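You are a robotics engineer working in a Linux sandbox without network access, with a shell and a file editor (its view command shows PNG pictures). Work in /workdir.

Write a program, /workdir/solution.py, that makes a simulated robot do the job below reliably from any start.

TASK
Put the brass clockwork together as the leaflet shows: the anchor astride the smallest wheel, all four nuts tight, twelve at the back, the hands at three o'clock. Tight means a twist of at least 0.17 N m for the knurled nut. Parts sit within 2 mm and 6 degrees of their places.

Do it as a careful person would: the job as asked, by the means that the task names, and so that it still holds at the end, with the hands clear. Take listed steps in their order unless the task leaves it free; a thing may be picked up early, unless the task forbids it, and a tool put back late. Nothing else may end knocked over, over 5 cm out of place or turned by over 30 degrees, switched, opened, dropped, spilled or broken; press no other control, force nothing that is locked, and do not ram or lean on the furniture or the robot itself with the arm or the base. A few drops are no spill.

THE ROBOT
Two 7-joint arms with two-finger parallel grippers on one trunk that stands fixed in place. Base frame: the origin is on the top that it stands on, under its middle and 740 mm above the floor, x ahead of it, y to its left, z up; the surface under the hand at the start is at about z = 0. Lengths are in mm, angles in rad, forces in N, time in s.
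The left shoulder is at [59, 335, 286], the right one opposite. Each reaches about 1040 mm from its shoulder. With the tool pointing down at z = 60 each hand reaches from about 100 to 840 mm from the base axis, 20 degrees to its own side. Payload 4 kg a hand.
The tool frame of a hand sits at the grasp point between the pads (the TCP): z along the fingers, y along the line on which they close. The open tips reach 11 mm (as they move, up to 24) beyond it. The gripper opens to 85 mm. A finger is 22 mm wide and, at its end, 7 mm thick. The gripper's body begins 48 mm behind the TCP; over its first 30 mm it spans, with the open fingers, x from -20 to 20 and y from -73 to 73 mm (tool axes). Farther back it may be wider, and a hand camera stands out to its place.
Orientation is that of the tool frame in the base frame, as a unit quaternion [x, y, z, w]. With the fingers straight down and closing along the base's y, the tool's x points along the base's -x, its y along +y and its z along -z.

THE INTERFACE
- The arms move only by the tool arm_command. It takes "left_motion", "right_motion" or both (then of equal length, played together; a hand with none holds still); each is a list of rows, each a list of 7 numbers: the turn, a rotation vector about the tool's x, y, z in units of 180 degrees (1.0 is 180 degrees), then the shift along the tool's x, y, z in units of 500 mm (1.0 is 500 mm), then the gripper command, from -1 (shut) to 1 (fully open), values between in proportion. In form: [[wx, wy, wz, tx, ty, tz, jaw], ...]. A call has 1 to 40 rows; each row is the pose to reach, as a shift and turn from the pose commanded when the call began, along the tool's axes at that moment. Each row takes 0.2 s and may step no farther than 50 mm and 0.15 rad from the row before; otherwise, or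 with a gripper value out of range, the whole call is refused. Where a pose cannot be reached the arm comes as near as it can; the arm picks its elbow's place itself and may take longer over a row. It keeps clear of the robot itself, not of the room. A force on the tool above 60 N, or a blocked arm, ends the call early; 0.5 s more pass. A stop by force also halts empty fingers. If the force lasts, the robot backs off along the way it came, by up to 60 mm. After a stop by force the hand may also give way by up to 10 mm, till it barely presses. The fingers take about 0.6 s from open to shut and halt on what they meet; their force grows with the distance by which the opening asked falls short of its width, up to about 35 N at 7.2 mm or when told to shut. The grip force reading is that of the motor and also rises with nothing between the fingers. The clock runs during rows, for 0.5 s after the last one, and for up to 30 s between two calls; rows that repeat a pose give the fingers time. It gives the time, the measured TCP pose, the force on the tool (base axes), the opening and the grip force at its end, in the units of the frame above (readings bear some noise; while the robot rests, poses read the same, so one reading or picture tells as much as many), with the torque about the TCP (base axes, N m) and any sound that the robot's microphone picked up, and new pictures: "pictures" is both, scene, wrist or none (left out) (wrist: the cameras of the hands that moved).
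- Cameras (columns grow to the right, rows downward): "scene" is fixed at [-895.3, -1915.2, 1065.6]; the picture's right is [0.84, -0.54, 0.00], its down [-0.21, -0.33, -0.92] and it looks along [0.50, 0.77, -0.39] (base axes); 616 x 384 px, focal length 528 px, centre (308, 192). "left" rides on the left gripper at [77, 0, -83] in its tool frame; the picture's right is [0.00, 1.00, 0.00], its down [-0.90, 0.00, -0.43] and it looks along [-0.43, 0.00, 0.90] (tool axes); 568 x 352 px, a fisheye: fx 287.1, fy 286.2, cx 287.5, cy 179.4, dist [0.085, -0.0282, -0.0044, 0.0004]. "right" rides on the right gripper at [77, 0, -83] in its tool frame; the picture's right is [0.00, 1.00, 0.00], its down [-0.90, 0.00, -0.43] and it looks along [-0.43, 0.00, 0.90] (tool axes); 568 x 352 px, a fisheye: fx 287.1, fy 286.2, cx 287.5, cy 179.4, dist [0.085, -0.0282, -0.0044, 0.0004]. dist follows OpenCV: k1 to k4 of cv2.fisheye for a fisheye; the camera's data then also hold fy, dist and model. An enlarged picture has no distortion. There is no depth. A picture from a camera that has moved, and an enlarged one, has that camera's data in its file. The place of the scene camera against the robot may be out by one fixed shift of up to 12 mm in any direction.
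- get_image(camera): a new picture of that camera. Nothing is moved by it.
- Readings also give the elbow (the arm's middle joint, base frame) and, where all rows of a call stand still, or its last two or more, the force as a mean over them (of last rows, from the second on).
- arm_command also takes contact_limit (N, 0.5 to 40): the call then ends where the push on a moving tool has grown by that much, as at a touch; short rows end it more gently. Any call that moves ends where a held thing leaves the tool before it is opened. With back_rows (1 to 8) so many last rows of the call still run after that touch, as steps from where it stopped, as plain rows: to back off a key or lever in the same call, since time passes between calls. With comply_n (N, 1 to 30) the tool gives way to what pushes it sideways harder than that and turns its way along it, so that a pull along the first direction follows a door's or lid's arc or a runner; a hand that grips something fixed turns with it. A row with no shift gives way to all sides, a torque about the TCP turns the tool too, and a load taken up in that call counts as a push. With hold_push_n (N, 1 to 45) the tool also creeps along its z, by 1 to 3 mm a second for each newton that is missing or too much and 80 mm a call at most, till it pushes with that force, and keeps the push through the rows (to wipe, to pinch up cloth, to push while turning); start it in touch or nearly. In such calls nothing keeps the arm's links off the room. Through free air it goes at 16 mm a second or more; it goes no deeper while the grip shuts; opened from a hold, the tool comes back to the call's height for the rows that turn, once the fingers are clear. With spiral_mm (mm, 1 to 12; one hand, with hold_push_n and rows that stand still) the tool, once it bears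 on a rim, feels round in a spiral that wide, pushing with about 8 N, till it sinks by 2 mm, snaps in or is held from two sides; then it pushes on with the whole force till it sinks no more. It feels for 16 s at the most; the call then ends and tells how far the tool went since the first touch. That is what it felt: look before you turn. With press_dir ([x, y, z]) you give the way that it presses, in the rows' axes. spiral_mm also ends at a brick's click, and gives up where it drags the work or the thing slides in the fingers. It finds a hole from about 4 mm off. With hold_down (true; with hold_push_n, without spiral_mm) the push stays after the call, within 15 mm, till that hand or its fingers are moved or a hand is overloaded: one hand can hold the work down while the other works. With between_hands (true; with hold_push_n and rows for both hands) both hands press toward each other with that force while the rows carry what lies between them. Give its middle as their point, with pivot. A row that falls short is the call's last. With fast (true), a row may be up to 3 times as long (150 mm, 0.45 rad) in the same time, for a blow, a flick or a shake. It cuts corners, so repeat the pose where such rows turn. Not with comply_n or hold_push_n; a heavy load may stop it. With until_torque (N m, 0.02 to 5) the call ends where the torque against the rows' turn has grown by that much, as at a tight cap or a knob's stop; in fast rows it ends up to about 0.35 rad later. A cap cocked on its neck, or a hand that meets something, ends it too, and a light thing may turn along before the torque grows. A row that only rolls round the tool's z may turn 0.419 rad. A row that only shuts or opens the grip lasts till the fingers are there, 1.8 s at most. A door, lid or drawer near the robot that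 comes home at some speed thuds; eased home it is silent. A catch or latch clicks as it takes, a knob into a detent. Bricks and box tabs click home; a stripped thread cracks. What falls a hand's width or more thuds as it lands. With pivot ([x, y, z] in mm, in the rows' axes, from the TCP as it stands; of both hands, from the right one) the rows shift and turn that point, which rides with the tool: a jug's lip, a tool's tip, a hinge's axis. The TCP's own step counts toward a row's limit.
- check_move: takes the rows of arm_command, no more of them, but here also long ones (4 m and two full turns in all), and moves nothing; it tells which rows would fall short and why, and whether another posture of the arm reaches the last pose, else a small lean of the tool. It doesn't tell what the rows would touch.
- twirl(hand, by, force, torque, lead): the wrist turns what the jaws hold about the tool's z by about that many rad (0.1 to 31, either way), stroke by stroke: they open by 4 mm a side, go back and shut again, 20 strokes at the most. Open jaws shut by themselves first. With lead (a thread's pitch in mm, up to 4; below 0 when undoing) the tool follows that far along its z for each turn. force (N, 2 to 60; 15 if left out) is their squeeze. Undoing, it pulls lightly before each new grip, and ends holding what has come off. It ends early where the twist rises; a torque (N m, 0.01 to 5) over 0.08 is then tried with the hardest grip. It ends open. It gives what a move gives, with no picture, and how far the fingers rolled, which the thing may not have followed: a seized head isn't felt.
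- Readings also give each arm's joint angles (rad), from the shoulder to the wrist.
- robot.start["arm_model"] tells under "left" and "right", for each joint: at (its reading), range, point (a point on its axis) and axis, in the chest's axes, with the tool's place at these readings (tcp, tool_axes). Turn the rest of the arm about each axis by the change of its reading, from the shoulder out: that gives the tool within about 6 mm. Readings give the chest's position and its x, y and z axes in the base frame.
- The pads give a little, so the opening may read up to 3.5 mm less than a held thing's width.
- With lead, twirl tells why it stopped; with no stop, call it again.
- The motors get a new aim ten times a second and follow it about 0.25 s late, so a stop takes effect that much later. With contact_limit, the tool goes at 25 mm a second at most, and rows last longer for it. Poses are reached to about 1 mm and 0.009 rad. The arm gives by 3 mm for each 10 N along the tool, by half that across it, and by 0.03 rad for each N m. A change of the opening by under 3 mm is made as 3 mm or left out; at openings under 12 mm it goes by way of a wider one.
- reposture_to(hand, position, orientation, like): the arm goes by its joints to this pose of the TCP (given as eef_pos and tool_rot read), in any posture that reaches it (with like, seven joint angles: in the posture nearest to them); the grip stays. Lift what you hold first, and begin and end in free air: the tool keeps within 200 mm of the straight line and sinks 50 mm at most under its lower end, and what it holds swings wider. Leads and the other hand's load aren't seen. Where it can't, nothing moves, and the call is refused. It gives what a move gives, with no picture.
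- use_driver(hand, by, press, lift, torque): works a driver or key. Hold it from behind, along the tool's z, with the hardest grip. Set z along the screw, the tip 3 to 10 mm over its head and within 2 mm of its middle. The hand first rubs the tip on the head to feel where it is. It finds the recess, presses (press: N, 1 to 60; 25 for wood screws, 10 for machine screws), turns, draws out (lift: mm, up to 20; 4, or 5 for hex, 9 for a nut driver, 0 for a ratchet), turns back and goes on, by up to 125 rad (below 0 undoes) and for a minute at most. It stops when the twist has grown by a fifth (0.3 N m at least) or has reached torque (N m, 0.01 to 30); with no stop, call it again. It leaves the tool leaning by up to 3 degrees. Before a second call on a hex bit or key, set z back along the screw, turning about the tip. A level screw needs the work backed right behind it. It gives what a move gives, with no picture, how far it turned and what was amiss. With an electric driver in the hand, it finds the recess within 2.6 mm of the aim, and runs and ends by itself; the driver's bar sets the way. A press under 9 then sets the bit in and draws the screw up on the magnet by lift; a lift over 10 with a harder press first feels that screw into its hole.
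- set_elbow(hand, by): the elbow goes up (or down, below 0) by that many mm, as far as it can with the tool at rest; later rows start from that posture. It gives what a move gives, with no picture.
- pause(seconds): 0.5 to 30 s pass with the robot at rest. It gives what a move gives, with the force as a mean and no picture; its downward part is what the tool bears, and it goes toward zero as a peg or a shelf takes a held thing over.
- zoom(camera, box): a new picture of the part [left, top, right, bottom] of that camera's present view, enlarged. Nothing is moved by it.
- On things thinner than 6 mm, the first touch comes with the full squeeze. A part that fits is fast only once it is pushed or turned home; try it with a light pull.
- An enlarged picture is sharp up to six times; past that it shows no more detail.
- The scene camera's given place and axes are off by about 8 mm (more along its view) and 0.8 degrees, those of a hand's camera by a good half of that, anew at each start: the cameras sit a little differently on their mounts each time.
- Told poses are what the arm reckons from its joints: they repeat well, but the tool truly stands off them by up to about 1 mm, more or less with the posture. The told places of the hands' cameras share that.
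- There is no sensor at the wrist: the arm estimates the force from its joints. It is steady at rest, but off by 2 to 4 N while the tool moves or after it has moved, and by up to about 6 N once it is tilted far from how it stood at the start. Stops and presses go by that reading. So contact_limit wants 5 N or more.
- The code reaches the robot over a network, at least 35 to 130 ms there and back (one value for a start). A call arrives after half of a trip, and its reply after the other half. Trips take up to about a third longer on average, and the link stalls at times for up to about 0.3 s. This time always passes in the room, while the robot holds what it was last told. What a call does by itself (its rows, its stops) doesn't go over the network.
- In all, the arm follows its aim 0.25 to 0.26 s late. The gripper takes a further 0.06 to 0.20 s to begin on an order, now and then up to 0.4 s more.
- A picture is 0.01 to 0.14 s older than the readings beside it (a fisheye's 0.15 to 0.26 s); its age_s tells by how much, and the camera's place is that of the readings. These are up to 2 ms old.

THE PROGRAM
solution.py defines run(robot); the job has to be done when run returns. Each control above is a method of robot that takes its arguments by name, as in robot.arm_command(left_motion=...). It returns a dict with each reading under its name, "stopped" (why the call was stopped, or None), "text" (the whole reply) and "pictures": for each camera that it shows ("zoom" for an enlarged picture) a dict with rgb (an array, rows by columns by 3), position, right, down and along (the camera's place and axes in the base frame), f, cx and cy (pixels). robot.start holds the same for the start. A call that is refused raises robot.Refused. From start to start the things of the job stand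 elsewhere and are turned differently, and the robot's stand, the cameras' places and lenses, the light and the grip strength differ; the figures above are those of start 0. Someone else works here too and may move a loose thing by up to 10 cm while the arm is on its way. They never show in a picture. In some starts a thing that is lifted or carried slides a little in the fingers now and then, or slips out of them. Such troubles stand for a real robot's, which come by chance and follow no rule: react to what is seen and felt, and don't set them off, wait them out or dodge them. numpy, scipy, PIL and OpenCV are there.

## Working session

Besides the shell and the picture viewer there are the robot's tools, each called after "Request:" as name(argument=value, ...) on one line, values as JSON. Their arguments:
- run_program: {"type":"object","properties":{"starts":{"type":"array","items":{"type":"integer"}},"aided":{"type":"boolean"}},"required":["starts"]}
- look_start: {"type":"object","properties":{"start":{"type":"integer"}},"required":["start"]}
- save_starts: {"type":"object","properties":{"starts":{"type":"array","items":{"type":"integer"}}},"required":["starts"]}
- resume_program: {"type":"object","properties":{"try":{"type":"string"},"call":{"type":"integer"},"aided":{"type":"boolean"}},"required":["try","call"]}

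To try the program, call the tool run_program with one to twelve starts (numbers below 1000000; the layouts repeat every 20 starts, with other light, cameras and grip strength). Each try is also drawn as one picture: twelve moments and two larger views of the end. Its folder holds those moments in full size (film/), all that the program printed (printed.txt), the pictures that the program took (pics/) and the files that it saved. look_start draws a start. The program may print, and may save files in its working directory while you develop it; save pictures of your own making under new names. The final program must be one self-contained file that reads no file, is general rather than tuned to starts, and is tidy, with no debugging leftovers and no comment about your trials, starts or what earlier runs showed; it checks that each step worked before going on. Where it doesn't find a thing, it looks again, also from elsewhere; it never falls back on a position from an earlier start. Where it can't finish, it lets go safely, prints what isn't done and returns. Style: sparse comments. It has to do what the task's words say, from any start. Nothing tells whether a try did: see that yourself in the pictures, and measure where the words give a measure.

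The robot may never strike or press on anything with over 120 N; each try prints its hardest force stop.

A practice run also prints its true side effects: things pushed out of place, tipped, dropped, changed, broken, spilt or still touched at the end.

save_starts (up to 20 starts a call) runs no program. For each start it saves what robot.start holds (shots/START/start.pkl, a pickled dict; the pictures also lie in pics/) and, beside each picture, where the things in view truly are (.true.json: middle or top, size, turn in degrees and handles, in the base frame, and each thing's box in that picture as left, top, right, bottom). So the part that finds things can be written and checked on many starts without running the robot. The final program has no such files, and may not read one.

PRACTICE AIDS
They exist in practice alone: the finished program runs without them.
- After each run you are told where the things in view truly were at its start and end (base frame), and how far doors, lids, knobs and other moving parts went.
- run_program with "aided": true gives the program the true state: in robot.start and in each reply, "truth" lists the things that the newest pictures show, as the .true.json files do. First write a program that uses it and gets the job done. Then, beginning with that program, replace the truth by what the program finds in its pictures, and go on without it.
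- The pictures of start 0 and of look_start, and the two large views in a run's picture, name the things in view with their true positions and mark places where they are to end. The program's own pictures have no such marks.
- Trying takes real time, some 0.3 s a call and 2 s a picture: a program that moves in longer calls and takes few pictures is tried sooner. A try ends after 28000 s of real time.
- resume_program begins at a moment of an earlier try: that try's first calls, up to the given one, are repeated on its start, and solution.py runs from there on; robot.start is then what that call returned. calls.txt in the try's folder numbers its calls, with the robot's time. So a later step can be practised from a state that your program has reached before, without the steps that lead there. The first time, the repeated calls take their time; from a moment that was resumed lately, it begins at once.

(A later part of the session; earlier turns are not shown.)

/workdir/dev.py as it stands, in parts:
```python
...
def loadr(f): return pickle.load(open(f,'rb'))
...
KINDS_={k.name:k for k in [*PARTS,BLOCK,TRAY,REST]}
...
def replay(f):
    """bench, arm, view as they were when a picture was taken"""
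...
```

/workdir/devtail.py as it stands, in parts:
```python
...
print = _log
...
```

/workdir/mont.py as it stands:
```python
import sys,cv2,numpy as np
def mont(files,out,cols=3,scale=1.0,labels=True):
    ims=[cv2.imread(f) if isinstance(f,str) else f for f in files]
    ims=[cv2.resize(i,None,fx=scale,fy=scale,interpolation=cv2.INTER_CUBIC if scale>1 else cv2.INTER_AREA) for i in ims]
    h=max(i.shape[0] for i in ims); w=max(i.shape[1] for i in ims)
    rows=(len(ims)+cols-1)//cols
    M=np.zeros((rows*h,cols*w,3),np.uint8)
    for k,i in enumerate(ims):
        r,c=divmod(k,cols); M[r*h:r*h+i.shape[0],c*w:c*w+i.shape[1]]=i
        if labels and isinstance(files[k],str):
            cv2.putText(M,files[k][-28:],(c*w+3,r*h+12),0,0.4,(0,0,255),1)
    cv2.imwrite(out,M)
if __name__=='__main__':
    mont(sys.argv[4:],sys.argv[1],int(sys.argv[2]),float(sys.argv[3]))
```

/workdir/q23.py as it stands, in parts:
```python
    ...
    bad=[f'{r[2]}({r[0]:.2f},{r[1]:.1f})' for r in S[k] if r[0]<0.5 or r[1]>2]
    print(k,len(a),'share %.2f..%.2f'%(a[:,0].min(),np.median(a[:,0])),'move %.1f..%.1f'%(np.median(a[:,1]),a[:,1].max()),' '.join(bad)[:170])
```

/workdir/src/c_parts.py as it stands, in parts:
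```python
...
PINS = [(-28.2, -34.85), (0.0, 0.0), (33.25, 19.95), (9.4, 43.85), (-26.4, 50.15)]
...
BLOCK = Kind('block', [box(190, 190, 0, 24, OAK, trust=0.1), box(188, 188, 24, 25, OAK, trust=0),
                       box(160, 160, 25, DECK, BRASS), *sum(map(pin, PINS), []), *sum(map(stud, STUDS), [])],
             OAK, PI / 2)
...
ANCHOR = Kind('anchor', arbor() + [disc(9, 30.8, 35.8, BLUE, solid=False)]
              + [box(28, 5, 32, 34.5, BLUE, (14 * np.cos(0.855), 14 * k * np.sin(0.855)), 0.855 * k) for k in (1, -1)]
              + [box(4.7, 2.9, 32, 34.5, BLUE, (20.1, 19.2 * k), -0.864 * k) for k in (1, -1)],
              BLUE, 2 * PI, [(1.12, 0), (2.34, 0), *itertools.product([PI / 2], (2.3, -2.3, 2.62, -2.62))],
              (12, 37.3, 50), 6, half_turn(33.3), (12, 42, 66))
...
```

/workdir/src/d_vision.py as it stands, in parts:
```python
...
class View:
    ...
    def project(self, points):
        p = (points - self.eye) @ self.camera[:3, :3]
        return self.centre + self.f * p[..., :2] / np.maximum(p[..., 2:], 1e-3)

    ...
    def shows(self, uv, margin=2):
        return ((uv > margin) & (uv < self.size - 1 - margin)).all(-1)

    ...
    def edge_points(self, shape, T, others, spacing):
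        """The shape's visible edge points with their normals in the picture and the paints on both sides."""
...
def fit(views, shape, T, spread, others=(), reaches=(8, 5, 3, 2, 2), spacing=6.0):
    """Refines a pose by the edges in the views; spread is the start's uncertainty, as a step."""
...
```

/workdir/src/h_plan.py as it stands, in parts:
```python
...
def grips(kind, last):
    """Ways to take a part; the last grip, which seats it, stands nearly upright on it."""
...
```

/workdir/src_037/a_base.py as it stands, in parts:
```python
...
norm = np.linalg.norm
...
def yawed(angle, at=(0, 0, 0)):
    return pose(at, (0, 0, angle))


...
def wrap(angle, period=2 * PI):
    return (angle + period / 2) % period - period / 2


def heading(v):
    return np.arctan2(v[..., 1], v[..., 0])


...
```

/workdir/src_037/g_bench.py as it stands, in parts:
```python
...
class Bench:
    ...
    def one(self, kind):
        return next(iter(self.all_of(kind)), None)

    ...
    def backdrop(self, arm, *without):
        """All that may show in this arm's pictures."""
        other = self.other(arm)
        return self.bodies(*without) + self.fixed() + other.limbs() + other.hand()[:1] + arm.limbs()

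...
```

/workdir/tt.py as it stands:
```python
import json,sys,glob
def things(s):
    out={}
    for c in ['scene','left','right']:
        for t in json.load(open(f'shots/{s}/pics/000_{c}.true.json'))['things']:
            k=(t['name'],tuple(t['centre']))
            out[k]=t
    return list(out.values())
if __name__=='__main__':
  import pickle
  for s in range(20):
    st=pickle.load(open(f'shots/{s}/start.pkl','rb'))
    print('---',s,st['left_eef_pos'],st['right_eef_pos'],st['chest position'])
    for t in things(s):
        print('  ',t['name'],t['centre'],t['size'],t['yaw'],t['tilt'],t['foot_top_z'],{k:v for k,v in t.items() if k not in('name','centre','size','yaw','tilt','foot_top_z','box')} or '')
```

```bash
cd /workdir && cat src/g_bench.py
```

```text
# ---------------------------------------------------------------- knowing the bench and getting about on it

class Bench:
    """Both arms and what they have seen so far."""

    def __init__(self, robot):
        self.readings = dict(robot.start)
        self.arms = [Arm(robot, self.readings, side) for side in ('left', 'right')]
        self.things, self.outline, self.wall, self.home = [], None, [], None
        self.random, self.shake = np.random.default_rng(0), 0.0

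    def other(self, arm):
        return self.arms[arm is self.arms[0]]

    def all_of(self, kind):
        return [thing for thing in self.things if thing.kind is kind]

    def one(self, kind):
        return next(iter(self.all_of(kind)), None)

    def wanted(self, kinds):
        """The kinds, once for each thing that has not been made out for sure."""
        return [kind for kind in kinds for _ in range(kind.count - sum(t.score >= SURE for t in self.all_of(kind)))]

    def bodies(self, *without):
        return [thing.body for thing in self.things if thing not in without]

    def fixed(self, without=None):
        return [(POLE, np.eye(4))] + [(COLUMN, pose(arm.base)) for arm in self.arms if arm is not without] + self.wall

    def tall(self, arm):
        """What this arm's hand has to keep well clear of."""
        return self.fixed() + [(SHOULDER, pose(self.other(arm).base))]

    def backdrop(self, arm, *without):
        """All that may show in this arm's pictures."""
        other = self.other(arm)
        return self.bodies(*without) + self.fixed() + other.limbs() + other.hand()[:1] + arm.limbs()

    def on_table(self, point):
        """Distance from the table's edge, below zero beyond it."""
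        return cv2.pointPolygonTest(self.outline, (float(point[0]), float(point[1])), True)

    def ground(self, point):
        """Height of what a thing lying here would rest on."""
        plate = self.one(PLATE)
        supports = [(plate, TOP)] if plate and plate.seated else []
        supports += [(self.one(TRAY), 8), (self.one(BLOCK), DECK)]
        supports += [(self.one(REST), 6)] if self.wanted([PLATE]) else []
        for thing, level in supports:
            if thing and (np.abs(carry(inv(thing.T), point)[:2]) < thing.kind.shape.high[:2]).all():
                return level
        return 0

    # Moving

    def room(self, arm, T):
        """Clearance of the arm at a pose, less a reserve towards the tall things."""
        hand = arm.hand(T)
        return min(clearance(hand, self.bodies(arm.load)), clearance(hand, self.tall(arm), 40) - 10,
                   clearance(arm.limbs(T), self.fixed(arm)))

    def elbow_room(self, arm, line, T=None):
        """Clearance of an arm along a line of poses from the other one, as it stands or at T."""
        other = self.other(arm)
        rival = other.limbs(T) + other.hand(T)
        return min(clearance(arm.hand(P) + arm.limbs(P), rival, 120) for P in line[::-2])

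    def passable(self, arm, line):
        floor = min(70, lowest(arm.hand(line[0])), lowest(arm.hand(line[-1]))) - 3
        needed = min(10, self.room(arm, line[0]) - 1, self.room(arm, line[-1]) - 1)
        return (all(lowest(arm.hand(T)) > floor for T in line[1:])
                and all(self.room(arm, T) > needed for T in line[1:]))

    def travel(self, arm, goal, yielding=True):
        """Takes the hand to a pose through free air; the other arm makes way if it has to."""
        for legs in arm.routes(goal, self.random) if self.room(arm, goal) > 0 else ():
            line = [arm.tool] + [T for _, leg in legs for T in leg]
            if not self.passable(arm, line):
                continue
            if yielding and self.make_way(arm, line):
                yielding = False
            if self.elbow_room(arm, line) > min(12, self.elbow_room(arm, line[:1]) - 1):
                for by_joints, leg in legs:
                    arm.sweep(leg) if by_joints else arm.move(leg[-1])
                return
        raise Setback(f'no free way for the {arm.side} arm')

    def make_way(self, arm, line):
        return self.elbow_room(arm, line) < 60 and self.park(self.other(arm), [arm.tool, *line])

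    def perches(self, arm):
        """Free poses high up round the arm's base, the handiest first."""
        spots = sorted(itertools.product(np.arange(-0.6, 2.6, 0.15), (190, 310, 480)),
                       key=lambda spot: abs(spot[0] - 0.6) + abs(spot[1] - 310) / 150)
        poses = (arm.from_polar([arm.sign * azimuth, radius, 320, 0, 0, 0]) for azimuth, radius in spots)
        return (T for T in poses if self.room(arm, T) > 12)

    def park(self, arm, line):
        """Lifts the arm away, clear of a line of the other hand's poses; tells whether it moved."""
        other, offers = self.other(arm), []
        for T in self.perches(arm):
            offers.append((self.elbow_room(other, line, T) + self.room(arm, T) - 30, T))
            if offers[-1][0] > 85:
                break
        for room, T in sorted(offers, key=lambda offer: -offer[0])[:4]:
            if room > self.elbow_room(other, line):
                with contextlib.suppress(Setback):
                    self.travel(arm, T, False)
                    return True
        return False

    def withdraw(self, arm, least=0):
        """Lifts the hand straight up until it is clear of everything."""
        T = arm.tool
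        for rise in range(0, 160, 8):
            above = shifted(arm.tool, rise * UP)
            if rise > 64 and not arm.reaches(above):
                break
            T = above
            if rise >= least and lowest(arm.hand(T)) > 60 and clearance(arm.hand(T), self.bodies(arm.load)) > 10:
                break
        if T[2, 3] > arm.tool[2, 3] + 1:
            arm.move(T)

    def viewpoints(self, arm, point, distance):
        """Free poses from which the camera sees a point, the handiest first."""
        azimuth, now = heading(point - arm.base), arm.polar(arm.tool)
        ways = np.array(list(itertools.product(np.arange(-2.4, 2.5, 0.4), (0, -0.25, 0.25), (0, -0.25, 0.25, -0.5, -0.75))))
        poses = [arm.gaze(point, pointing_down(azimuth + roll, carry(yawed(azimuth), (side, out, 0))), distance)
                 for roll, side, out in ways]
        costs = arm.strain(poses) + 3 * norm(ways[:, 1:], axis=1) + 0.2 * np.abs(ways[:, 0] - now[3])
        costs += self.shake * self.random.random(len(costs))
        return (poses[k] for k in np.argsort(costs) if np.isfinite(costs[k]) and self.room(arm, poses[k]) > 15)

    def visit(self, point, distance):
        """Brings the camera of a free hand over the point and gives its arm."""
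        for arm in sorted(self.arms, key=lambda arm: (arm.load is not None, abs(norm((point - arm.base)[:2]) - 420))):
            for T in itertools.islice(self.viewpoints(arm, point, distance), 3):
                try:
                    self.travel(arm, T)
                    return arm
                except Slip:
                    raise
                except Setback as setback:
                    print(f'Viewpoint given up: {setback}')
        raise Setback('no viewpoint is free')

    # Looking

    def discover(self, arm, view, kinds=KINDS):
        """Brings the loose things up to date with a view and adds the missing ones that it shows."""
        for thing in self.things:
            if thing.kind is BLOCK or thing.seated or any(thing is arm.load for arm in self.arms):
                continue
            others = self.backdrop(arm, thing)
            presence = view.presence(*thing.body, others)
            if presence is None or unit(view.eye - thing.middle)[2] < 0.55:
                continue
            found = fit([view], *thing.body, (2, 2, 0.1, 1e-3, 1e-3, 0.03 if thing.kind.period else 1e-3), others, (5, 3, 2))
            if presence < 0.2:
                thing.score = 0
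            elif found.share > 0.5 and thing.score >= SURE:
                thing.T = found.T
            elif thing.kind in PARTS:
                thing.score = max(0.4, 0.8 * min(thing.score, SURE))
        if self.wanted(kinds):
            doubtful = [thing for thing in self.things if thing.score < SURE]
            search = Search(view, self.backdrop(arm, *doubtful), self.ground, self.on_table)
            for group in ((BLOCK,), (TRAY, PLATE, DIAL), (REST,), PARTS):
                for thing in search.find(self.wanted([kind for kind in group if kind in kinds])):
                    self.admit(thing)
        self.things = [thing for thing in self.things if thing.score]

    def admit(self, new):
        """Takes in a find unless better ones leave no room for it."""
        if new.kind not in PARTS:
            new.score = 1.0
        rivals = [old for old in self.things if old.score < SURE and norm(old.middle - new.middle) < 20]
        if any(old.score > new.score for old in rivals):
            return
        for old in rivals:
            self.things.remove(old)
            if old.kind is new.kind:
                old.T, old.score, old.oriented = new.T, new.score, new.oriented
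                new = old
        self.things.append(new)
        if len(self.all_of(new.kind)) > new.kind.count:
            self.things.remove(min(self.all_of(new.kind), key=lambda thing: thing.score))

    def widen_outline(self, view):
        """Grows the table's outline by the large green patches of a view."""
        green = ((view.paints[..., TABLE] > 0.8) & view.downward).astype(np.uint8)
        green = cv2.morphologyEx(cv2.morphologyEx(green, cv2.MORPH_OPEN, np.ones((3, 3))), cv2.MORPH_CLOSE, np.ones((5, 5)))
        patches = cv2.findContours(green, cv2.RETR_EXTERNAL, cv2.CHAIN_APPROX_NONE)[0]
        points = [view.onto(patch[:, 0].astype(float), 0)[:, :2] for patch in patches if cv2.contourArea(patch) > 2500]
        if self.outline is not None:
            points.append(self.outline[:, 0])
        if points:
            self.outline = cv2.convexHull(np.vstack(points).astype(np.float32))

    def get_bearings(self):
        """Finds the table, the leaflet and the block from high up."""
        for arm in self.arms:
            arm.balance_colours(arm.look_wide())
        for step in range(8):
            views = [(arm, arm.look_wide()) for arm in self.arms]
            for arm, view in views:
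                self.widen_outline(view)
            foot = None if self.wall else find_leaflet([view for _, view in views], self.on_table)
            if foot is not None:
                self.wall = [(LEAFLET, foot @ LEAFLET_LEAN), (WALL, foot)]
            for arm, view in views:
                self.discover(arm, view, [BLOCK])
            if self.wall and self.one(BLOCK):
                return
            for arm in self.arms:
                azimuth = arm.sign * (-0.35, -0.1)[step % 2]
                with contextlib.suppress(Setback):
                    self.travel(arm, arm.from_polar([azimuth, 300 + 40 * step, 380, arm.sign * (step % 4 - 1.5), 0, 0]))
        if not self.one(BLOCK):
            raise Setback('the block is nowhere in sight')

    def fit_block(self, arm, view):
        """Fits the bare block, also which way round it stands."""
        block = self.one(BLOCK)
        settings = (6, 6, 6, 0.02, 0.02, 0.03), self.backdrop(arm, block)
        found = fit_about(12, [view], *block.body, *settings, (20, 14, 8, 5, 3, 2, 2))
        pins = Shape(sum(map(pin, PINS), []))
        turns = [found.T @ yawed(turn) for turn in SQUARE]
        shares = [fit([view], pins, T, (1, 1, 1, 1e-3, 1e-3, 1e-3), settings[1], (4, 2)).share for T in turns]
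        return fit([view], BLOCK.shape, turns[np.argmax(shares)], *settings, (5, 3, 2, 2))

    def calibrate(self, arm):
        """Finds how the camera sits on the hand from views of the block on several sides."""
        block = self.one(BLOCK)
        offers, taken, sightings = list(itertools.islice(self.viewpoints(arm, block.middle, 290), 90)), [], []
        for _ in range(6 if offers else 0):
            taken.append(max(offers, key=lambda T: min((norm(gap(T, P)[3:] * (2, 2, 1)) for P in taken), default=0)))
        taken.sort(key=lambda T: -arm.polar(T)[3] * arm.polar(arm.tool)[3])
        for T, distance in zip(taken, itertools.cycle((310, 215))):
            nearer = arm.gaze(block.middle, T[:3, :3], distance)
            try:
                self.travel(arm, nearer if arm.reaches(nearer) and self.room(arm, nearer) > 15 else T)
            except Setback:
                continue
            view = arm.look(block.middle, 135)
            found = self.fit_block(arm, view)
            print(f'calibrate {arm.side} share {found.share:.2f}', gap(block.T, found.T) * (1, 1, 1, 1e3, 1e3, 1e3))  # dev
            if found.share > 0.55:
                sightings.append((view.camera @ inv(arm.mount), inv(view.camera) @ found.T, found.info))
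                arm.mount, block.T, miss = solve_mount(sightings)
        if len(sightings) < 4 or miss > 10:
            raise Setback(f'the {arm.side} camera did not see the block well enough')
        arm.calibrated = True
        print(arm.side, gap(np.eye(4), arm.mount) * [1, 1, 1, 1e3, 1e3, 1e3], miss)  # dev

    def survey(self, kinds, scale=1.0):
        """Looks over the table patch by patch until all things of these kinds are made out."""
        spots = [np.array([x, y, 0]) for x in np.arange(130, 900, 315 * scale) for y in np.arange(-560, 620, 350 * scale)]
        spots = [spot for spot in spots if self.on_table(spot) > -60]
        spots.sort(key=lambda spot: (norm(spot - self.one(BLOCK).middle) > 420, spot[1] < 0, spot[0]))
        for spot in spots:
            if not self.wanted(kinds):
                return
            with contextlib.suppress(Setback):
                arm = self.visit(spot + self.random.normal(0, 20 * self.shake, 3) * (1, 1, 0), 430 * scale)
                view = arm.look(spot, 265 * scale)
                self.widen_outline(view)
                self.discover(arm, view)

    def search_near(self, point, kinds):
        """Looks for wanted things round a point, from two sides if need be."""
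        for distance in (260, 340):
            if self.wanted(kinds):
                arm = self.visit(point + self.random.normal(0, 15, 3) * (1, 1, 0), distance)
                self.discover(arm, arm.look(point, 0.6 * distance))

    def shift_work(self, shift):
        """Notes that the block, with all that is seated on it, stands elsewhere than thought."""
        for thing in self.things:
            if thing.seated or thing.kind is BLOCK:
                thing.T = shift @ thing.T

    def fit_work(self, arm, view, T, hop):
        """Fits the block, from round the pose T, by all that shows of it and of the plate on it."""
        block = self.one(BLOCK)
        work = [block] + [plate for plate in self.all_of(PLATE) if plate.seated]
        shape = Shape(np.vstack([thing.kind.shape.placed(inv(block.T) @ thing.T) for thing in work]))
        return fit_about(hop, [view], shape, T, (0.6 * hop, 0.6 * hop, 0.5, 1e-4, 1e-4, 0.004 * hop),
                         self.backdrop(arm, *work), (14, 8, 5, 3, 2, 2))

    def track_block(self):
        """Finds the block anew after it has been moved."""
        block = self.one(BLOCK)
        work = [block] + [thing for thing in self.things if thing.seated]
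        for distance in (380, 430, 330):
            spot = block.middle + self.random.normal(0, 20, 3) * (1, 1, 0)
            arm = self.visit(spot, distance)
            view = arm.look(spot, 245)
            finds = Search(view, self.backdrop(arm, *work), lambda point: 0, self.on_table).find([BLOCK])
            starts = [squared(find.T, block.T) for find in finds] + [block.T]
            best = max((self.fit_work(arm, view, T, 14) for T in starts), key=lambda found: found.share)
            print(f'track: {len(finds)} share {best.share:.2f}', gap(block.T, best.T))  # dev
            if best.share > 0.6 or finds:
                return self.shift_work((best.T if best.share > 0.6 else starts[0]) @ inv(block.T))
        raise Setback('the block is not in sight')
```

```bash
cd /workdir && cat lg sb; ls runs | tail -15
```

```text
#!/bin/bash
# lg run [from-checkpoint]: short log
d=$(ls -d /workdir/runs/$1*|head -1); sed -n "/${2:-.}/,\$p" $d/log.txt | grep -v -E ' move |\[v[0-9]' | cut -c1-${W:-170}
#!/bin/bash
# sb run: setbacks per start
for d in /workdir/runs/$1*; do echo "## $(basename $d) $(tail -1 $d/log.txt | cut -c1-13)"; awk '/== checkpoint/{c=$5} /Setback: |!!|Error|given up/{$1="";$2=""; print "  ["c"]" substr($0,2,'${W:-70}')}' $d/log.txt | uniq -c | sed 's/^ *1  / /;s/^ */ /' | head -${N:-12}; done
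035_start153
035_start156
036_start143
037_start148
037_start149
037_start150
037_start151
037_start152
037_start154
037_start155
037_start161
037_start163
037_start164
037_start165
037_start176
```

```bash
cd /workdir
ls runs/037_start163; for s in 148 149 150 151 152 154 155 161 163 164 165 176; do echo "## $s"; grep -A1 -E '(anchor|dial|hour hand|minute hand): share' runs/037_start$s/log.txt | grep -B1 confirm | grep -v '^--' | paste - - | sed -E 's/ +/ /g; s/presence.*moved//' | cut -c1-160; done
```

```text
calls.txt
ck_0.pkl
ck_1.pkl
ck_10.pkl
ck_11.pkl
ck_12.pkl
ck_13.pkl
ck_14.pkl
ck_15.pkl
ck_16.pkl
ck_2.pkl
ck_3.pkl
ck_4.pkl
ck_5.pkl
ck_6.pkl
ck_7.pkl
ck_8.pkl
ck_9.pkl
ck_99.pkl
ck_S.pkl
film
film.png
log.txt
pics
printed.txt
solution.py
v001.pkl
v002.pkl
v003.pkl
v004.pkl
v005.pkl
v006.pkl
v007.pkl
v008.pkl
v009.pkl
v010.pkl
v011.pkl
v012.pkl
v013.pkl
v014.pkl
v015.pkl
v016.pkl
v017.pkl
v018.pkl
v019.pkl
v020.pkl
v021.pkl
v022.pkl
v023.pkl
v024.pkl
v025.pkl
v026.pkl
v027.pkl
v028.pkl
v029.pkl
v030.pkl
v031.pkl
v032.pkl
v033.pkl
v034.pkl
v035.pkl
v036.pkl
v037.pkl
v038.pkl
v039.pkl
v040.pkl
v041.pkl
v042.pkl
v043.pkl
v044.pkl
v045.pkl
v046.pkl
v047.pkl
v048.pkl
v049.pkl
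v050.pkl
v051.pkl
v052.pkl
v053.pkl
v054.pkl
v055.pkl
v056.pkl
v057.pkl
v058.pkl
v059.pkl
v060.pkl
v061.pkl
v062.pkl
v063.pkl
v064.pkl
v065.pkl
v066.pkl
v067.pkl
v068.pkl
v069.pkl
v070.pkl
v071.pkl
v072.pkl
v073.pkl
v074.pkl
v075.pkl
v076.pkl
v077.pkl
v078.pkl
v079.pkl
v080.pkl
v081.pkl
v082.pkl
v083.pkl
v084.pkl
v085.pkl
v086.pkl
v087.pkl
v088.pkl
v089.pkl
v090.pkl
v091.pkl
v092.pkl
v093.pkl
v094.pkl
v095.pkl
v096.pkl
v097.pkl
v098.pkl
v099.pkl
v100.pkl
v101.pkl
v102.pkl
v103.pkl
v104.pkl
v105.pkl
v106.pkl
v107.pkl
v108.pkl
v109.pkl
v110.pkl
v111.pkl
v112.pkl
v113.pkl
v114.pkl
v115.pkl
v116.pkl
v117.pkl
v118.pkl
v119.pkl
v120.pkl
v121.pkl
v122.pkl
v123.pkl
v124.pkl
v125.pkl
v126.pkl
v127.pkl
v128.pkl
v129.pkl
v130.pkl
v131.pkl
v132.pkl
v133.pkl
v134.pkl
v135.pkl
v136.pkl
v137.pkl
v138.pkl
v139.pkl
v140.pkl
v141.pkl
v142.pkl
v143.pkl
v144.pkl
v145.pkl
v146.pkl
v147.pkl
v148.pkl
v149.pkl
v150.pkl
v151.pkl
v152.pkl
v153.pkl
v154.pkl
v155.pkl
v156.pkl
v157.pkl
v158.pkl
v159.pkl
v160.pkl
v161.pkl
v162.pkl
v163.pkl
v164.pkl
v165.pkl
v166.pkl
v167.pkl
v168.pkl
v169.pkl
v170.pkl
v171.pkl
v172.pkl
v173.pkl
v174.pkl
v175.pkl
v176.pkl
v177.pkl
v178.pkl
v179.pkl
v180.pkl
v181.pkl
v182.pkl
v183.pkl
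v184.pkl
v185.pkl
v186.pkl
v187.pkl
v188.pkl
v189.pkl
v190.pkl
v191.pkl
v192.pkl
v193.pkl
v194.pkl
v195.pkl
v196.pkl
v197.pkl
v198.pkl
v199.pkl
v200.pkl
v201.pkl
v202.pkl
v203.pkl
v204.pkl
v205.pkl
v206.pkl
v207.pkl
v208.pkl
v209.pkl
v210.pkl
v211.pkl
v212.pkl
v213.pkl
v214.pkl
v215.pkl
v216.pkl
v217.pkl
v218.pkl
v219.pkl
v220.pkl
## 148
 458.1 742 anchor: share 0.85  [-0.27 0.41 1.12 -0. -0. -1.31]	 458.1 742 confirm [-0.27 0.41 1.12 -0. 0. 0. ]
 658.5 1062 anchor: share 0.84  [-2.02 -1.49 0.92 -0. -0. 0.25]	 658.5 1062 confirm [-2.02 -1.49 0.92 -0. 0. 0. ]
1571.1 3333 dial: share 1.00  [ 0.62 -0.67 0.84 0. -0. 3.48]	1571.1 3333 confirm [ 0.62 -0.67 0.84 -0. 0. 0. ]
1614.2 3393 hour hand: share 0.75  [ 0.34 -0.37 1.03 0. 0. 5.3 ]	1614.2 3393 confirm [ 0.34 -0.37 1.03 -0. -0. 0.01]
1657.4 3498 minute hand: share 0.66  [ 0.26 1.95 -1.46 -0. 0. -50.39]	1657.4 3498 confirm [ 0.26 1.95 -1.46 -0. -0. -0.05]
## 149
 464.4 763 anchor: share 0.82  [-0.02 0.21 0.45 0. 0. -0.14]	 464.4 763 confirm [-0.02 0.21 0.45 -0. 0. -0. ]
 619.3 1017 anchor: share 0.80  [-0.48 0.78 0.61 0. 0. -3.27]	 619.3 1017 confirm [-0.48 0.78 0.61 -0. 0. -0.01]
1885.8 3712 dial: share 0.99  [ 0.67 0.28 0.59 -0. 0. 4.28]	1885.8 3712 confirm [ 0.67 0.28 0.59 -0. 0. 0. ]
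1936.8 3805 hour hand: share 0.79  [-1.23 -0.04 -0.59 0. 0. -1.08]	1936.8 3805 confirm [-1.23 -0.04 -0.59 -0. 0. -0.01]
1984.7 3911 minute hand: share 0.67  [-2.81 -0.2 -1.82 0. -0. 74.4 ]	1984.7 3911 confirm [-2.81 -0.2 -1.82 -0. 0. 0.07]
## 150
 367.1 603 anchor: share 0.83  [ 0.28 0.55 0.14 -0. 0.01 5.32]	 367.1 603 confirm [ 0.28 0.55 0.14 -0. -0. 0.01]
 579.6 981 anchor: share 0.90  [ 0.1 -1.36 0.77 0. 0. -4.75]	 579.6 981 confirm [ 0.1 -1.36 0.77 -0. -0. 0. ]
1533.5 3244 dial: share 0.95  [ 0.41 0.29 1.29 0. -0. 0.89]	1533.5 3244 confirm [ 0.41 0.29 1.29 -0. 0. -0. ]
1579.8 3324 hour hand: share 0.69  [ -0.73 0.78 -0.05 0. -0. -10.1 ]	1579.8 3324 confirm [-0.73 0.78 -0.05 -0. 0. -0.01]
1617.0 3382 minute hand: share 0.77  [ -0.21 1.49 -0.68 -0. 0. -56.72]	1617.0 3382 confirm [-0.21 1.49 -0.68 -0. 0. -0.06]
## 151
 455.6 736 anchor: share 0.86  [ 0.28 -0.09 0.86 0. -0. -0.8 ]	 455.6 736 confirm [ 0.28 -0.09 0.86 -0. -0. -0. ]
 648.0 1035 anchor: share 0.82  [-0.78 -1.3 0.8 0. 0. 0.14]	 648.0 1035 confirm [-0.78 -1.3 0.8 -0. 0. -0. ]
1602.5 3252 dial: share 0.99  [ 0.52 0. 0.85 0. -0. 2.14]	1602.5 3252 confirm [0.52 0. 0.85 0. 0. 0. ]
1641.8 3325 hour hand: share 0.71  [-0.38 0.96 -0.33 0. -0. -4.11]	1641.8 3325 confirm [-0.38 0.96 -0.33 -0. 0. -0. ]
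1739.9 3453 minute hand: share 0.78  [-1.82 -0.01 -1.05 -0. 0. 7.05]	1739.9 3453 confirm [-1.82 -0.01 -1.05 -0. 0. 0. ]
## 152
 582.7 891 anchor: share 0.89  [-0.42 -0.41 1.55 0. 0. 2.65]	 582.7 891 confirm [-0.42 -0.41 1.55 -0. -0. 0. ]
 731.4 1127 anchor: share 0.80  [-0.41 0.93 1.34 0. 0. -2.01]	 731.4 1127 confirm [-0.41 0.93 1.34 -0. -0. 0. ]
1668.3 3321 dial: share 0.99  [ 0.34 -0.63 0.99 0. 0. 4.06]	1668.3 3321 confirm [ 0.34 -0.63 0.99 0. 0. 0.01]
1708.8 3380 hour hand: share 0.77  [ 2.27 -0.88 4.58 27.13 -56.41 -7.96]	1708.8 3380 confirm [ 2.27 -0.88 4.58 0.03 -0.06 -0.02]
1715.8 3388 hour hand: share 0.76  [ 1.54 0.72 2.99 8.6 -81.54 -6.01]	1715.8 3388 confirm [ 1.54 0.72 2.99 0.01 -0.08 -0.01]
1760.7 3461 minute hand: share 0.69  [-0.24 -0.11 0.3 0. 0. 19.89]	1760.7 3461 confirm [-0.24 -0.11 0.3 0. 0. 0.02]
## 154
 491.4 817 anchor: share 0.86  [-0.28 0.56 -0.17 0. -0. -0.39]	 491.4 817 confirm [-0.28 0.56 -0.17 -0. 0. -0. ]
 759.6 1214 anchor: share 0.79  [-0.97 -0.29 1.8 -0. 0. -5.12]	 759.6 1214 confirm [-0.97 -0.29 1.8 -0. 0. -0.01]
1685.0 3440 dial: share 0.97  [-0.26 -0.28 0.62 0. -0. 3.4 ]	1685.0 3440 confirm [-0.26 -0.28 0.62 0. 0. 0.01]
1720.1 3495 hour hand: share 0.78  [-0.9 -0.2 -0.33 0. -0. 6.88]	1720.1 3495 confirm [-0.9 -0.2 -0.33 -0. -0. 0.01]
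1751.0 3558 minute hand: share 0.80  [-2.07 -0.08 -2.51 -0. 0. -0.31]	1751.0 3558 confirm [-2.07 -0.08 -2.51 -0. -0. 0. ]
## 155
 526.6 892 anchor: share 0.84  [-0.56 -0.64 0.32 -0. 0. 14.7 ]	 526.6 892 confirm [-0.56 -0.64 0.32 0. 0. 0.01]
 699.5 1148 anchor: share 0.79  [-2.91 0.1 0.72 -0. 0. -1.27]	 699.5 1148 confirm [-2.91 0.1 0.72 0. 0. 0.01]
1779.9 3639 dial: share 0.97  [ 0.13 0.31 0.65 -0. -0. 1.76]	1779.9 3639 confirm [ 0.13 0.31 0.65 -0. -0. -0. ]
1821.7 3709 hour hand: share 0.69  [-0.47 -0.52 1.18 -0. 0. 0.77]	1821.7 3709 confirm [-0.47 -0.52 1.18 0. 0. -0. ]
1859.7 3782 minute hand: share 0.79  [-1.99 0.22 -1.8 -0. 0. 2.35]	1859.7 3782 confirm [-1.99 0.22 -1.8 0. -0. 0. ]
## 161
 316.4 498 anchor: share 0.79  [-0.7 -0.15 0.35 0. -0. -2.92]	 316.4 498 confirm [-0.7 -0.15 0.35 -0. 0. -0. ]
 521.1 821 anchor: share 0.83  [-1.28 -0.3 1.18 -0. 0. 0.56]	 521.1 821 confirm [-1.28 -0.3 1.18 -0. 0. -0. ]
1503.8 3161 dial: share 0.96  [-0.33 0.13 0.6 -0. -0. -0.05]	1503.8 3161 confirm [-0.33 0.13 0.6 0. -0. -0. ]
1548.4 3219 hour hand: share 0.78  [ 0.21 -1.67 3.61 -37.09 -34.34 -6.21]	1548.4 3219 confirm [ 0.21 -1.67 3.61 -0.04 -0.03 -0. ]
1580.0 3278 minute hand: share 0.76  [ -0.02 1.17 0.25 -0. 0. -48.58]	1580.0 3278 confirm [-0.02 1.17 0.25 -0. 0. -0.05]
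## 163
 395.8 597 anchor: share 0.89  [-0.43 0.14 0.06 -0. 0. 3.55]	 395.8 597 confirm [-0.43 0.14 0.06 0. -0. -0. ]
 562.9 895 anchor: share 0.86  [ 1.84 -1.56 0.97 0. 0. -4.01]	 562.9 895 confirm [ 1.84 -1.56 0.97 0. -0. -0.01]
1938.1 3659 dial: share 0.98  [0.49 0.46 1. 0. 0. 0.74]	1938.1 3659 confirm [ 0.49 0.46 1. -0. 0. 0. ]
1980.6 3740 hour hand: share 0.71  [-0.4 -0.55 0.06 0. 0. 4.33]	1980.6 3740 confirm [-0.4 -0.55 0.06 -0. -0. 0. ]
2015.6 3794 minute hand: share 0.77  [-1.59 0.17 -1.21 -0. 0. 2.18]	2015.6 3794 confirm [-1.59 0.17 -1.21 -0. -0. 0. ]
## 164
 343.5 542 anchor: share 0.86  [ 0.49 0.29 0.17 0. -0. -1.51]	 343.5 542 confirm [ 0.49 0.29 0.17 -0. -0. -0. ]
 544.9 860 anchor: share 0.89  [-1.7 -0.62 1.41 0. 0. 10.34]	 544.9 860 confirm [-1.7 -0.62 1.41 -0. -0. 0.01]
1489.6 3117 dial: share 0.98  [ 0.37 0.05 0.96 0. -0. 0.22]	1489.6 3117 confirm [ 0.37 0.05 0.96 -0. 0. 0. ]
1523.0 3170 hour hand: share 0.64  [ 0.38 -0.89 1.54 0. 0. -8.36]	1523.0 3170 confirm [ 0.38 -0.89 1.54 -0. 0. -0.01]
1556.6 3232 minute hand: share 0.78  [-1.71 0.35 -1.23 -0. 0. -1.24]	1556.6 3232 confirm [-1.71 0.35 -1.23 -0. 0. 0. ]
## 165
 385.9 583 anchor: share 0.85  [ 0.2 0.38 1.07 -0. -0. 1.7 ]	 385.9 583 confirm [ 0.2 0.38 1.07 -0. 0. 0. ]
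 542.1 852 anchor: share 0.91  [-0.01 0.42 0.31 0. -0. 3.94]	 542.1 852 confirm [-0.01 0.42 0.31 -0. 0. 0. ]
1487.5 3075 dial: share 0.99  [-0.36 -0.11 0.68 0. -0. 3.01]	1487.5 3075 confirm [-0.36 -0.11 0.68 -0. 0. -0. ]
1527.8 3139 hour hand: share 0.75  [ 0.76 -0.42 1.69 -0. -0. -8.07]	1527.8 3139 confirm [ 0.76 -0.42 1.69 -0. 0. -0.01]
1567.0 3196 minute hand: share 0.79  [-1.58 -0.05 -1.29 0. 0. -2.74]	1567.0 3196 confirm [-1.58 -0.05 -1.29 -0. 0. -0. ]
## 176
 478.7 744 anchor: share 0.82  [-0.47 0.13 1.02 -0. -0. 3.26]	 478.7 744 confirm [-0.47 0.13 1.02 0. 0. 0. ]
 626.4 995 anchor: share 0.82  [-1.54 0.36 0.54 0. 0. 0.17]	 626.4 995 confirm [-1.54 0.36 0.54 0. 0. 0. ]
1582.8 3224 dial: share 0.99  [ 0.32 -0.17 0.68 -0. 0. -1.63]	1582.8 3224 confirm [ 0.32 -0.17 0.68 0. 0. 0. ]
1619.2 3283 hour hand: share 0.74  [ 0.25 -0.33 0.59 0. 0. 1.38]	1619.2 3283 confirm [ 0.25 -0.33 0.59 0. 0. 0. ]
1656.5 3361 minute hand: share 0.78  [-1.43 -0.49 -1.52 -0. 0. -3.83]	1656.5 3361 confirm [-1.43 -0.49 -1.52 0. 0. -0. ]
```

```bash
cd /workdir && tail -5 runs/037_start163/printed.txt | cut -c1-600; W=150 ./lg 037_start163 'checkpoint 8 ' | grep -E 'block:|track|Setback|checkpoint|twirl|felt|lowered True' | cut -c1-150 | head -90
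```

```text
ALL DONE
 511.5   811 == checkpoint 8 after call 263
 536.0   852 block: share 0.91 moved [-2.61  1.83 -0.1   0.    0.   -0.82]
 548.9   876 lowered True [ 0.41 -0.26  1.29 -0.01 -0.01 -0.  ] [1.2, 0.9, 0.9]
 552.2   882 == checkpoint 9 after call 287
 587.4   933 block: share 0.84 moved [-0.51 -0.77  0.02 -0.   -0.    3.89]
 597.9   950 lowered True [ 0.81  0.45  0.57  0.01 -0.01 -0.  ] [2.4, -1.1, -0.9]
 601.0   957 == checkpoint 10 after call 316
 627.6   993 block: share 0.73 moved [-0.84  0.1   0.22 -0.   -0.    1.79]
 636.5  1010 lowered True [ 0.17 -0.24  7.68 -0.   -0.   -0.  ] [0.8, 0.0, 2.3]
 708.0  1218 twirl 15.603 None [ 1.04 -1.42 -2.41 -0.    0.01 -3.04] [0.962, 0.525, 0.403, 1.895, -0.291, 0.777, -1.182] ['fingers rolled: 15.603', 's
 776.1  1417 twirl 15.603 None [ 1.34 -1.12 -2.12 -0.01 -0.   -3.05] [0.962, 0.534, 0.403, 1.887, -0.29, 0.785, -1.196] ['fingers rolled: 15.603', 'st
 813.5  1524 twirl 6.318 the twist at the wrist rose to the torque asked for [ 0.44 -1.62 -0.74  0.    0.   -2.46] [0.852, 0.515, 0.243, 1.897, -0.178
 814.9  1525 == checkpoint 11 after call 351
 847.0  1565 block: share 0.81 moved [ 3.78 -1.69  0.37  0.   -0.   -5.15]
 855.9  1580 lowered True [-0.49  0.37  7.47  0.    0.   -0.  ] [1.6, -1.2, 0.8]
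 929.7  1761 twirl 15.603 None [-0.5  -0.94 -2.46 -0.01  0.02 -3.04] [0.246, 0.614, -0.642, 1.85, 0.482, 0.85, 1.016] ['fingers rolled: 15.603', 'stro
 998.8  1937 twirl 15.603 None [-0.7  -0.24 -1.47  0.01 -0.01 -3.04] [0.258, 0.593, -0.604, 1.876, 0.454, 0.801, 1.047] ['fingers rolled: 15.603', 'st
1036.3  2036 twirl 6.772 the twist at the wrist rose to the torque asked for [-0.4  -0.24 -1.09  0.01  0.01 -2.71] [0.335, 0.579, -0.501, 1.869, 0.387
1037.7  2037 == checkpoint 12 after call 389
1076.2  2082 block: share 0.82 moved [ 0.7  -0.33  0.17  0.    0.    0.91]
1082.4  2095 lowered True [-0.03 -0.34  7.55  0.    0.01 -0.  ] [1.9, -0.4, 0.4]
1153.8  2272 twirl 15.603 None [-1.   -1.14 -2.47  0.    0.01 -3.03] [0.367, 0.476, -0.759, 2.143, 0.511, 0.712, 0.925] ['fingers rolled: 15.603', 'st
1221.9  2451 twirl 15.603 None [-0.7  -0.44 -2.49  0.    0.   -3.04] [0.379, 0.475, -0.738, 2.152, 0.511, 0.693, 0.932] ['fingers rolled: 15.603', 'st
1259.2  2552 twirl 6.336 the twist at the wrist rose to the torque asked for [-0.7  -0.64 -0.91 -0.    0.01 -2.6 ] [0.468, 0.447, -0.609, 2.147, 0.408
1260.7  2553 == checkpoint 13 after call 426
1291.7  2597 lowered True [ 0.08  0.04  0.44  0.    0.   -0.  ] [-0.3, 1.8, 2.6]
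1317.7  2629 Setback: the nut left the fingers
1345.6  2666 Setback: the nut is not where it was
1370.7  2701 Setback: the nut is not where it was
1379.9  2715 Setback: the nut is not where it was
1514.0  2864 Setback: the nut is not where it was
1655.8  3022 lowered True [ 0.85 -0.26 -4.58  0.   -0.    0.01] [0.1, -0.9, 2.4]
1666.6  3039 Setback: the nut left the fingers
1700.4  3081 block: share 0.76 moved [-3.23  2.45 -0.16  0.   -0.    2.78]
1705.3  3094 lowered True [ 0.54  0.3   7.25 -0.   -0.   -0.  ] [1.6, 0.5, -2.7]
1787.0  3287 twirl 15.603 None [ 0.5   0.92 -2.74 -0.01 -0.   -3.03] [0.712, 0.634, -0.593, 1.791, 0.447, 0.855, 0.562] ['fingers rolled: 15.603', 'st
1854.6  3469 twirl 15.603 None [ 0.3   0.72 -2.45  0.    0.   -3.05] [0.75, 0.621, -0.539, 1.798, 0.419, 0.838, 0.6] ['fingers rolled: 15.603', 'strok
1893.4  3586 twirl 6.912 the twist at the wrist rose to the torque asked for [ 0.    0.02  0.43  0.01  0.01 -3.01] [0.766, 0.621, -0.527, 1.791, 0.414
1894.8  3587 == checkpoint 14 after call 646
1921.9  3625 block: share 0.86 moved [ 2.04 -3.46 -0.07 -0.    0.   -0.84]
1935.1  3653 lowered True [ 0.45  0.47  0.68  0.   -0.    0.  ] [0.7, 0.2, 1.9]
1938.1  3659 == checkpoint 15 after call 670
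1969.2  3703 block: share 0.80 moved [ 0.18  0.6   0.21 -0.    0.   -1.16]
1974.9  3717 lowered True [-0.4  -0.25  9.79 -0.   -0.    0.  ] [-0.8, -0.3, 0.4]
1977.5  3733 felt [-0.4  -0.55 -0.41 -0.    0.01 -0.  ] [-0.6, -1.1, 0.0] ['the left tool went since the first touch: [0.2, 0.0, -10.2]', 'stopped in 
1980.6  3740 == checkpoint 16 after call 695
2001.2  3764 block: share 0.83 moved [ 0.02 -0.1   0.16  0.    0.    0.74]
2012.6  3789 lowered True [-0.71 -0.02 -0.63  0.    0.   -0.  ] [0.0, -1.5, 0.3]
2015.6  3794 == checkpoint 99 after call 719
```

```bash
cd /workdir && cat > q39.py <<'E'
from dev import *
run=sys.argv[1]; kind=KINDS_[sys.argv[2]] if len(sys.argv)>2 else ANCHOR
for f in sorted(glob.glob(f'runs/{run}/v*.pkl')):
    d=loadr(f)
    if not any(n==kind.name and s for n,T,s in d['things']): continue
    b,arm,v=replay(f); t=b.one(kind)
    if not v.shows(v.project(t.middle)): continue
    others=b.backdrop(arm,t)
    local=v.edge_points(kind.shape,t.T,others,4)[0]
    far=(norm(local[:,:2],axis=1)>11).sum()
    if far<8: continue
    fs=[fit([v],kind.shape,t.T@yawed(a),(2,2,0.3,1e-4,1e-4,0.1),others,(6,4,3,2),4) for a in (0,0.1,-0.1)]
    x=max(fs,key=lambda x:x.share)
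    print(os.path.basename(f),'t %.0f'%d['readings']['time'],d['who'][:30],'far',far,'share %.2f'%x.share,'yaw %.1f'%np.degrees(wrap(heading(x.T[:3,0])-heading(b.one(BLOCK).T[:3,0])-(heading(np.subtract(PINS[3],PINS[4])) if kind is ANCHOR else 0))))
E
python q39.py 037_start163
```

```text
v077.pkl t 433 take_stock far 57 share 0.94 yaw -0.8
v080.pkl t 446 gauge far 67 share 0.84 yaw -1.0
v081.pkl t 446 sight_seat far 68 share 0.83 yaw -0.9
v100.pkl t 568 take_stock far 12 share 0.54 yaw 5.2
v102.pkl t 587 gauge far 9 share 1.00 yaw -2.0
v104.pkl t 601 sits_right far 18 share 0.61 yaw -4.8
v117.pkl t 847 sight_seat far 50 share 0.88 yaw -1.0
v120.pkl t 865 tighten far 66 share 0.31 yaw -7.3
v136.pkl t 1329 search_near far 8 share 0.52 yaw 5.3
v153.pkl t 1420 survey far 18 share 0.61 yaw -9.0
v175.pkl t 1600 survey far 12 share 0.59 yaw 8.4
v186.pkl t 1647 take_stock far 15 share 0.51 yaw -5.5
v203.pkl t 1922 gauge far 40 share 0.91 yaw -5.7
v204.pkl t 1922 sight_seat far 48 share 0.94 yaw -5.8
```

```bash
cd /workdir && for s in 148 149 150 151 152 154 155 161 164 165 176; do echo "## $s: $(python q39.py 037_start$s | awk '$6>=20 && $8>=0.75 {printf "%s:%s ", $3, $10}')"; done; cat /tmp/mk_all.out
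```

```text
## 148: 511:-0.2 511:-0.5 688:-0.1 926:-0.3 
## 149: 484:-0.3 538:-0.3 659:-1.2 663:-0.5 667:-0.3 667:-0.5 670:-0.2 679:-0.4 679:-0.4 688:-0.2 918:0.0 918:-0.1 926:-0.0 1406:-0.4 1520:-0.4 1866:-0.4 
## 150: 452:-0.0 452:0.0 470:0.1 499:0.4 499:0.4 868:0.2 
## 151: 482:-0.2 667:-0.0 667:-0.0 678:-0.0 915:-0.5 1592:-0.2 1592:-0.1 
## 152: 641:0.3 641:0.4 655:-0.1 752:0.3 752:0.4 765:0.5 1015:0.6 1656:0.6 
## 154: 582:-0.7 790:-1.0 1673:-0.2 
## 155: 532:0.6 548:0.6 592:0.5 729:0.1 1737:-0.4 1753:1.0 1767:0.6 
## 161: 395:-0.9 395:-1.0 395:-0.8 554:-0.9 804:-0.0 832:-0.0 1488:-0.5 
## 164: 462:-0.4 569:-0.1 582:0.0 830:0.5 1476:0.1 1476:0.1 
## 165: 462:0.1 578:-0.5 822:0.2 837:0.4 1474:-0.1 
## 176: 499:0.1 542:-0.3 542:-0.3 542:1.1 555:-0.6 645:-0.3 658:-0.1 906:0.4 910:0.4 
```

```bash
cd /workdir && cat > fin.sh <<'E'
#!/bin/bash
cd /workdir; cat src/*.py | grep -v '  # dev$' > ${1:-solution.py}; python -c "import ast;ast.parse(open('${1:-solution.py}').read())"
E
chmod +x fin.sh; ./fin.sh /tmp/final.py; python -m pyflakes /tmp/final.py 2>&1 | head; cat > unused.py <<'E'
import ast,sys,re,collections
src=open(sys.argv[1]).read(); tree=ast.parse(src)
loads=collections.Counter()
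for n in ast.walk(tree):
    if isinstance(n,ast.Name) and isinstance(n.ctx,ast.Load): loads[n.id]+=1
    if isinstance(n,ast.Attribute) and isinstance(n.ctx,ast.Load): loads[n.attr]+=1
for n in ast.walk(tree):
    if isinstance(n,(ast.FunctionDef,ast.ClassDef)) and not loads[n.name] and not n.name.startswith('__'): print('unused def',n.name)
    if isinstance(n,ast.Attribute) and isinstance(n.ctx,ast.Store) and not loads[n.attr]: print('unused attr',n.attr,n.lineno)
    if isinstance(n,ast.FunctionDef):
        st={x.id for x in ast.walk(n) if isinstance(x,ast.Name) and isinstance(x.ctx,ast.Store)}|{a.arg for a in n.args.args}
        ld={x.id for x in ast.walk(n) if isinstance(x,ast.Name) and isinstance(x.ctx,ast.Load)}
        for v in st-ld-{'_','self'}: print('unused local',v,'in',n.name)
for n in tree.body:
    if isinstance(n,ast.Assign):
        for x in ast.walk(n):
            if isinstance(x,ast.Name) and isinstance(x.ctx,ast.Store) and not loads[x.id]: print('unused global',x.id)
    if isinstance(n,(ast.Import,ast.ImportFrom)):
        for a in n.names:
            if not loads[a.asname or a.name]: print('unused import',a.name)
print('lines',src.count('\n'),'longest',max(map(len,src.split('\n'))),'over 125:',sum(len(l)>125 for l in src.split('\n')))
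E
python unused.py /tmp/final.py; grep -n '#' /tmp/final.py; grep -n 'print(' /tmp/final.py; cat /tmp/mk_all.out
```

```text
python3.13: No module named pyflakes
unused def run
unused local stop in lower
lines 2208 longest 130 over 125: 8
23:# ---------------------------------------------------------------- poses
99:# ---------------------------------------------------------------- shapes
258:# ---------------------------------------------------------------- the things of the job
371:# ---------------------------------------------------------------- the robot's shape
411:# ---------------------------------------------------------------- pictures
631:# ---------------------------------------------------------------- finding things
795:# ---------------------------------------------------------------- an arm and its camera
872:    # Shape and reach
973:    # Moving
1053:    # Looking
1084:# ---------------------------------------------------------------- knowing the bench and getting about on it
1138:    # Moving
1232:    # Looking
1390:# ---------------------------------------------------------------- choosing arms, grips and places
1419:# The tool's pose in the part's frame as the fingers close (at) and once the part has settled in them (held).
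1422:LIFTING_REACH = 560  # farther out, an arm can do little more with the block than slide it
1684:# ---------------------------------------------------------------- the job
1700:    # Looking at parts
1814:    # Taking and putting down
1963:    # The steps
2119:    # Keeping on
1229:                    print(f'Viewpoint given up: {setback}')
2159:                print(f'Setback: {setback}')
2205:        print(f'Giving up: {setback}')
2208:    print('Not done: ' + ', '.join(undone) if undone else 'The clockwork is together.')
```

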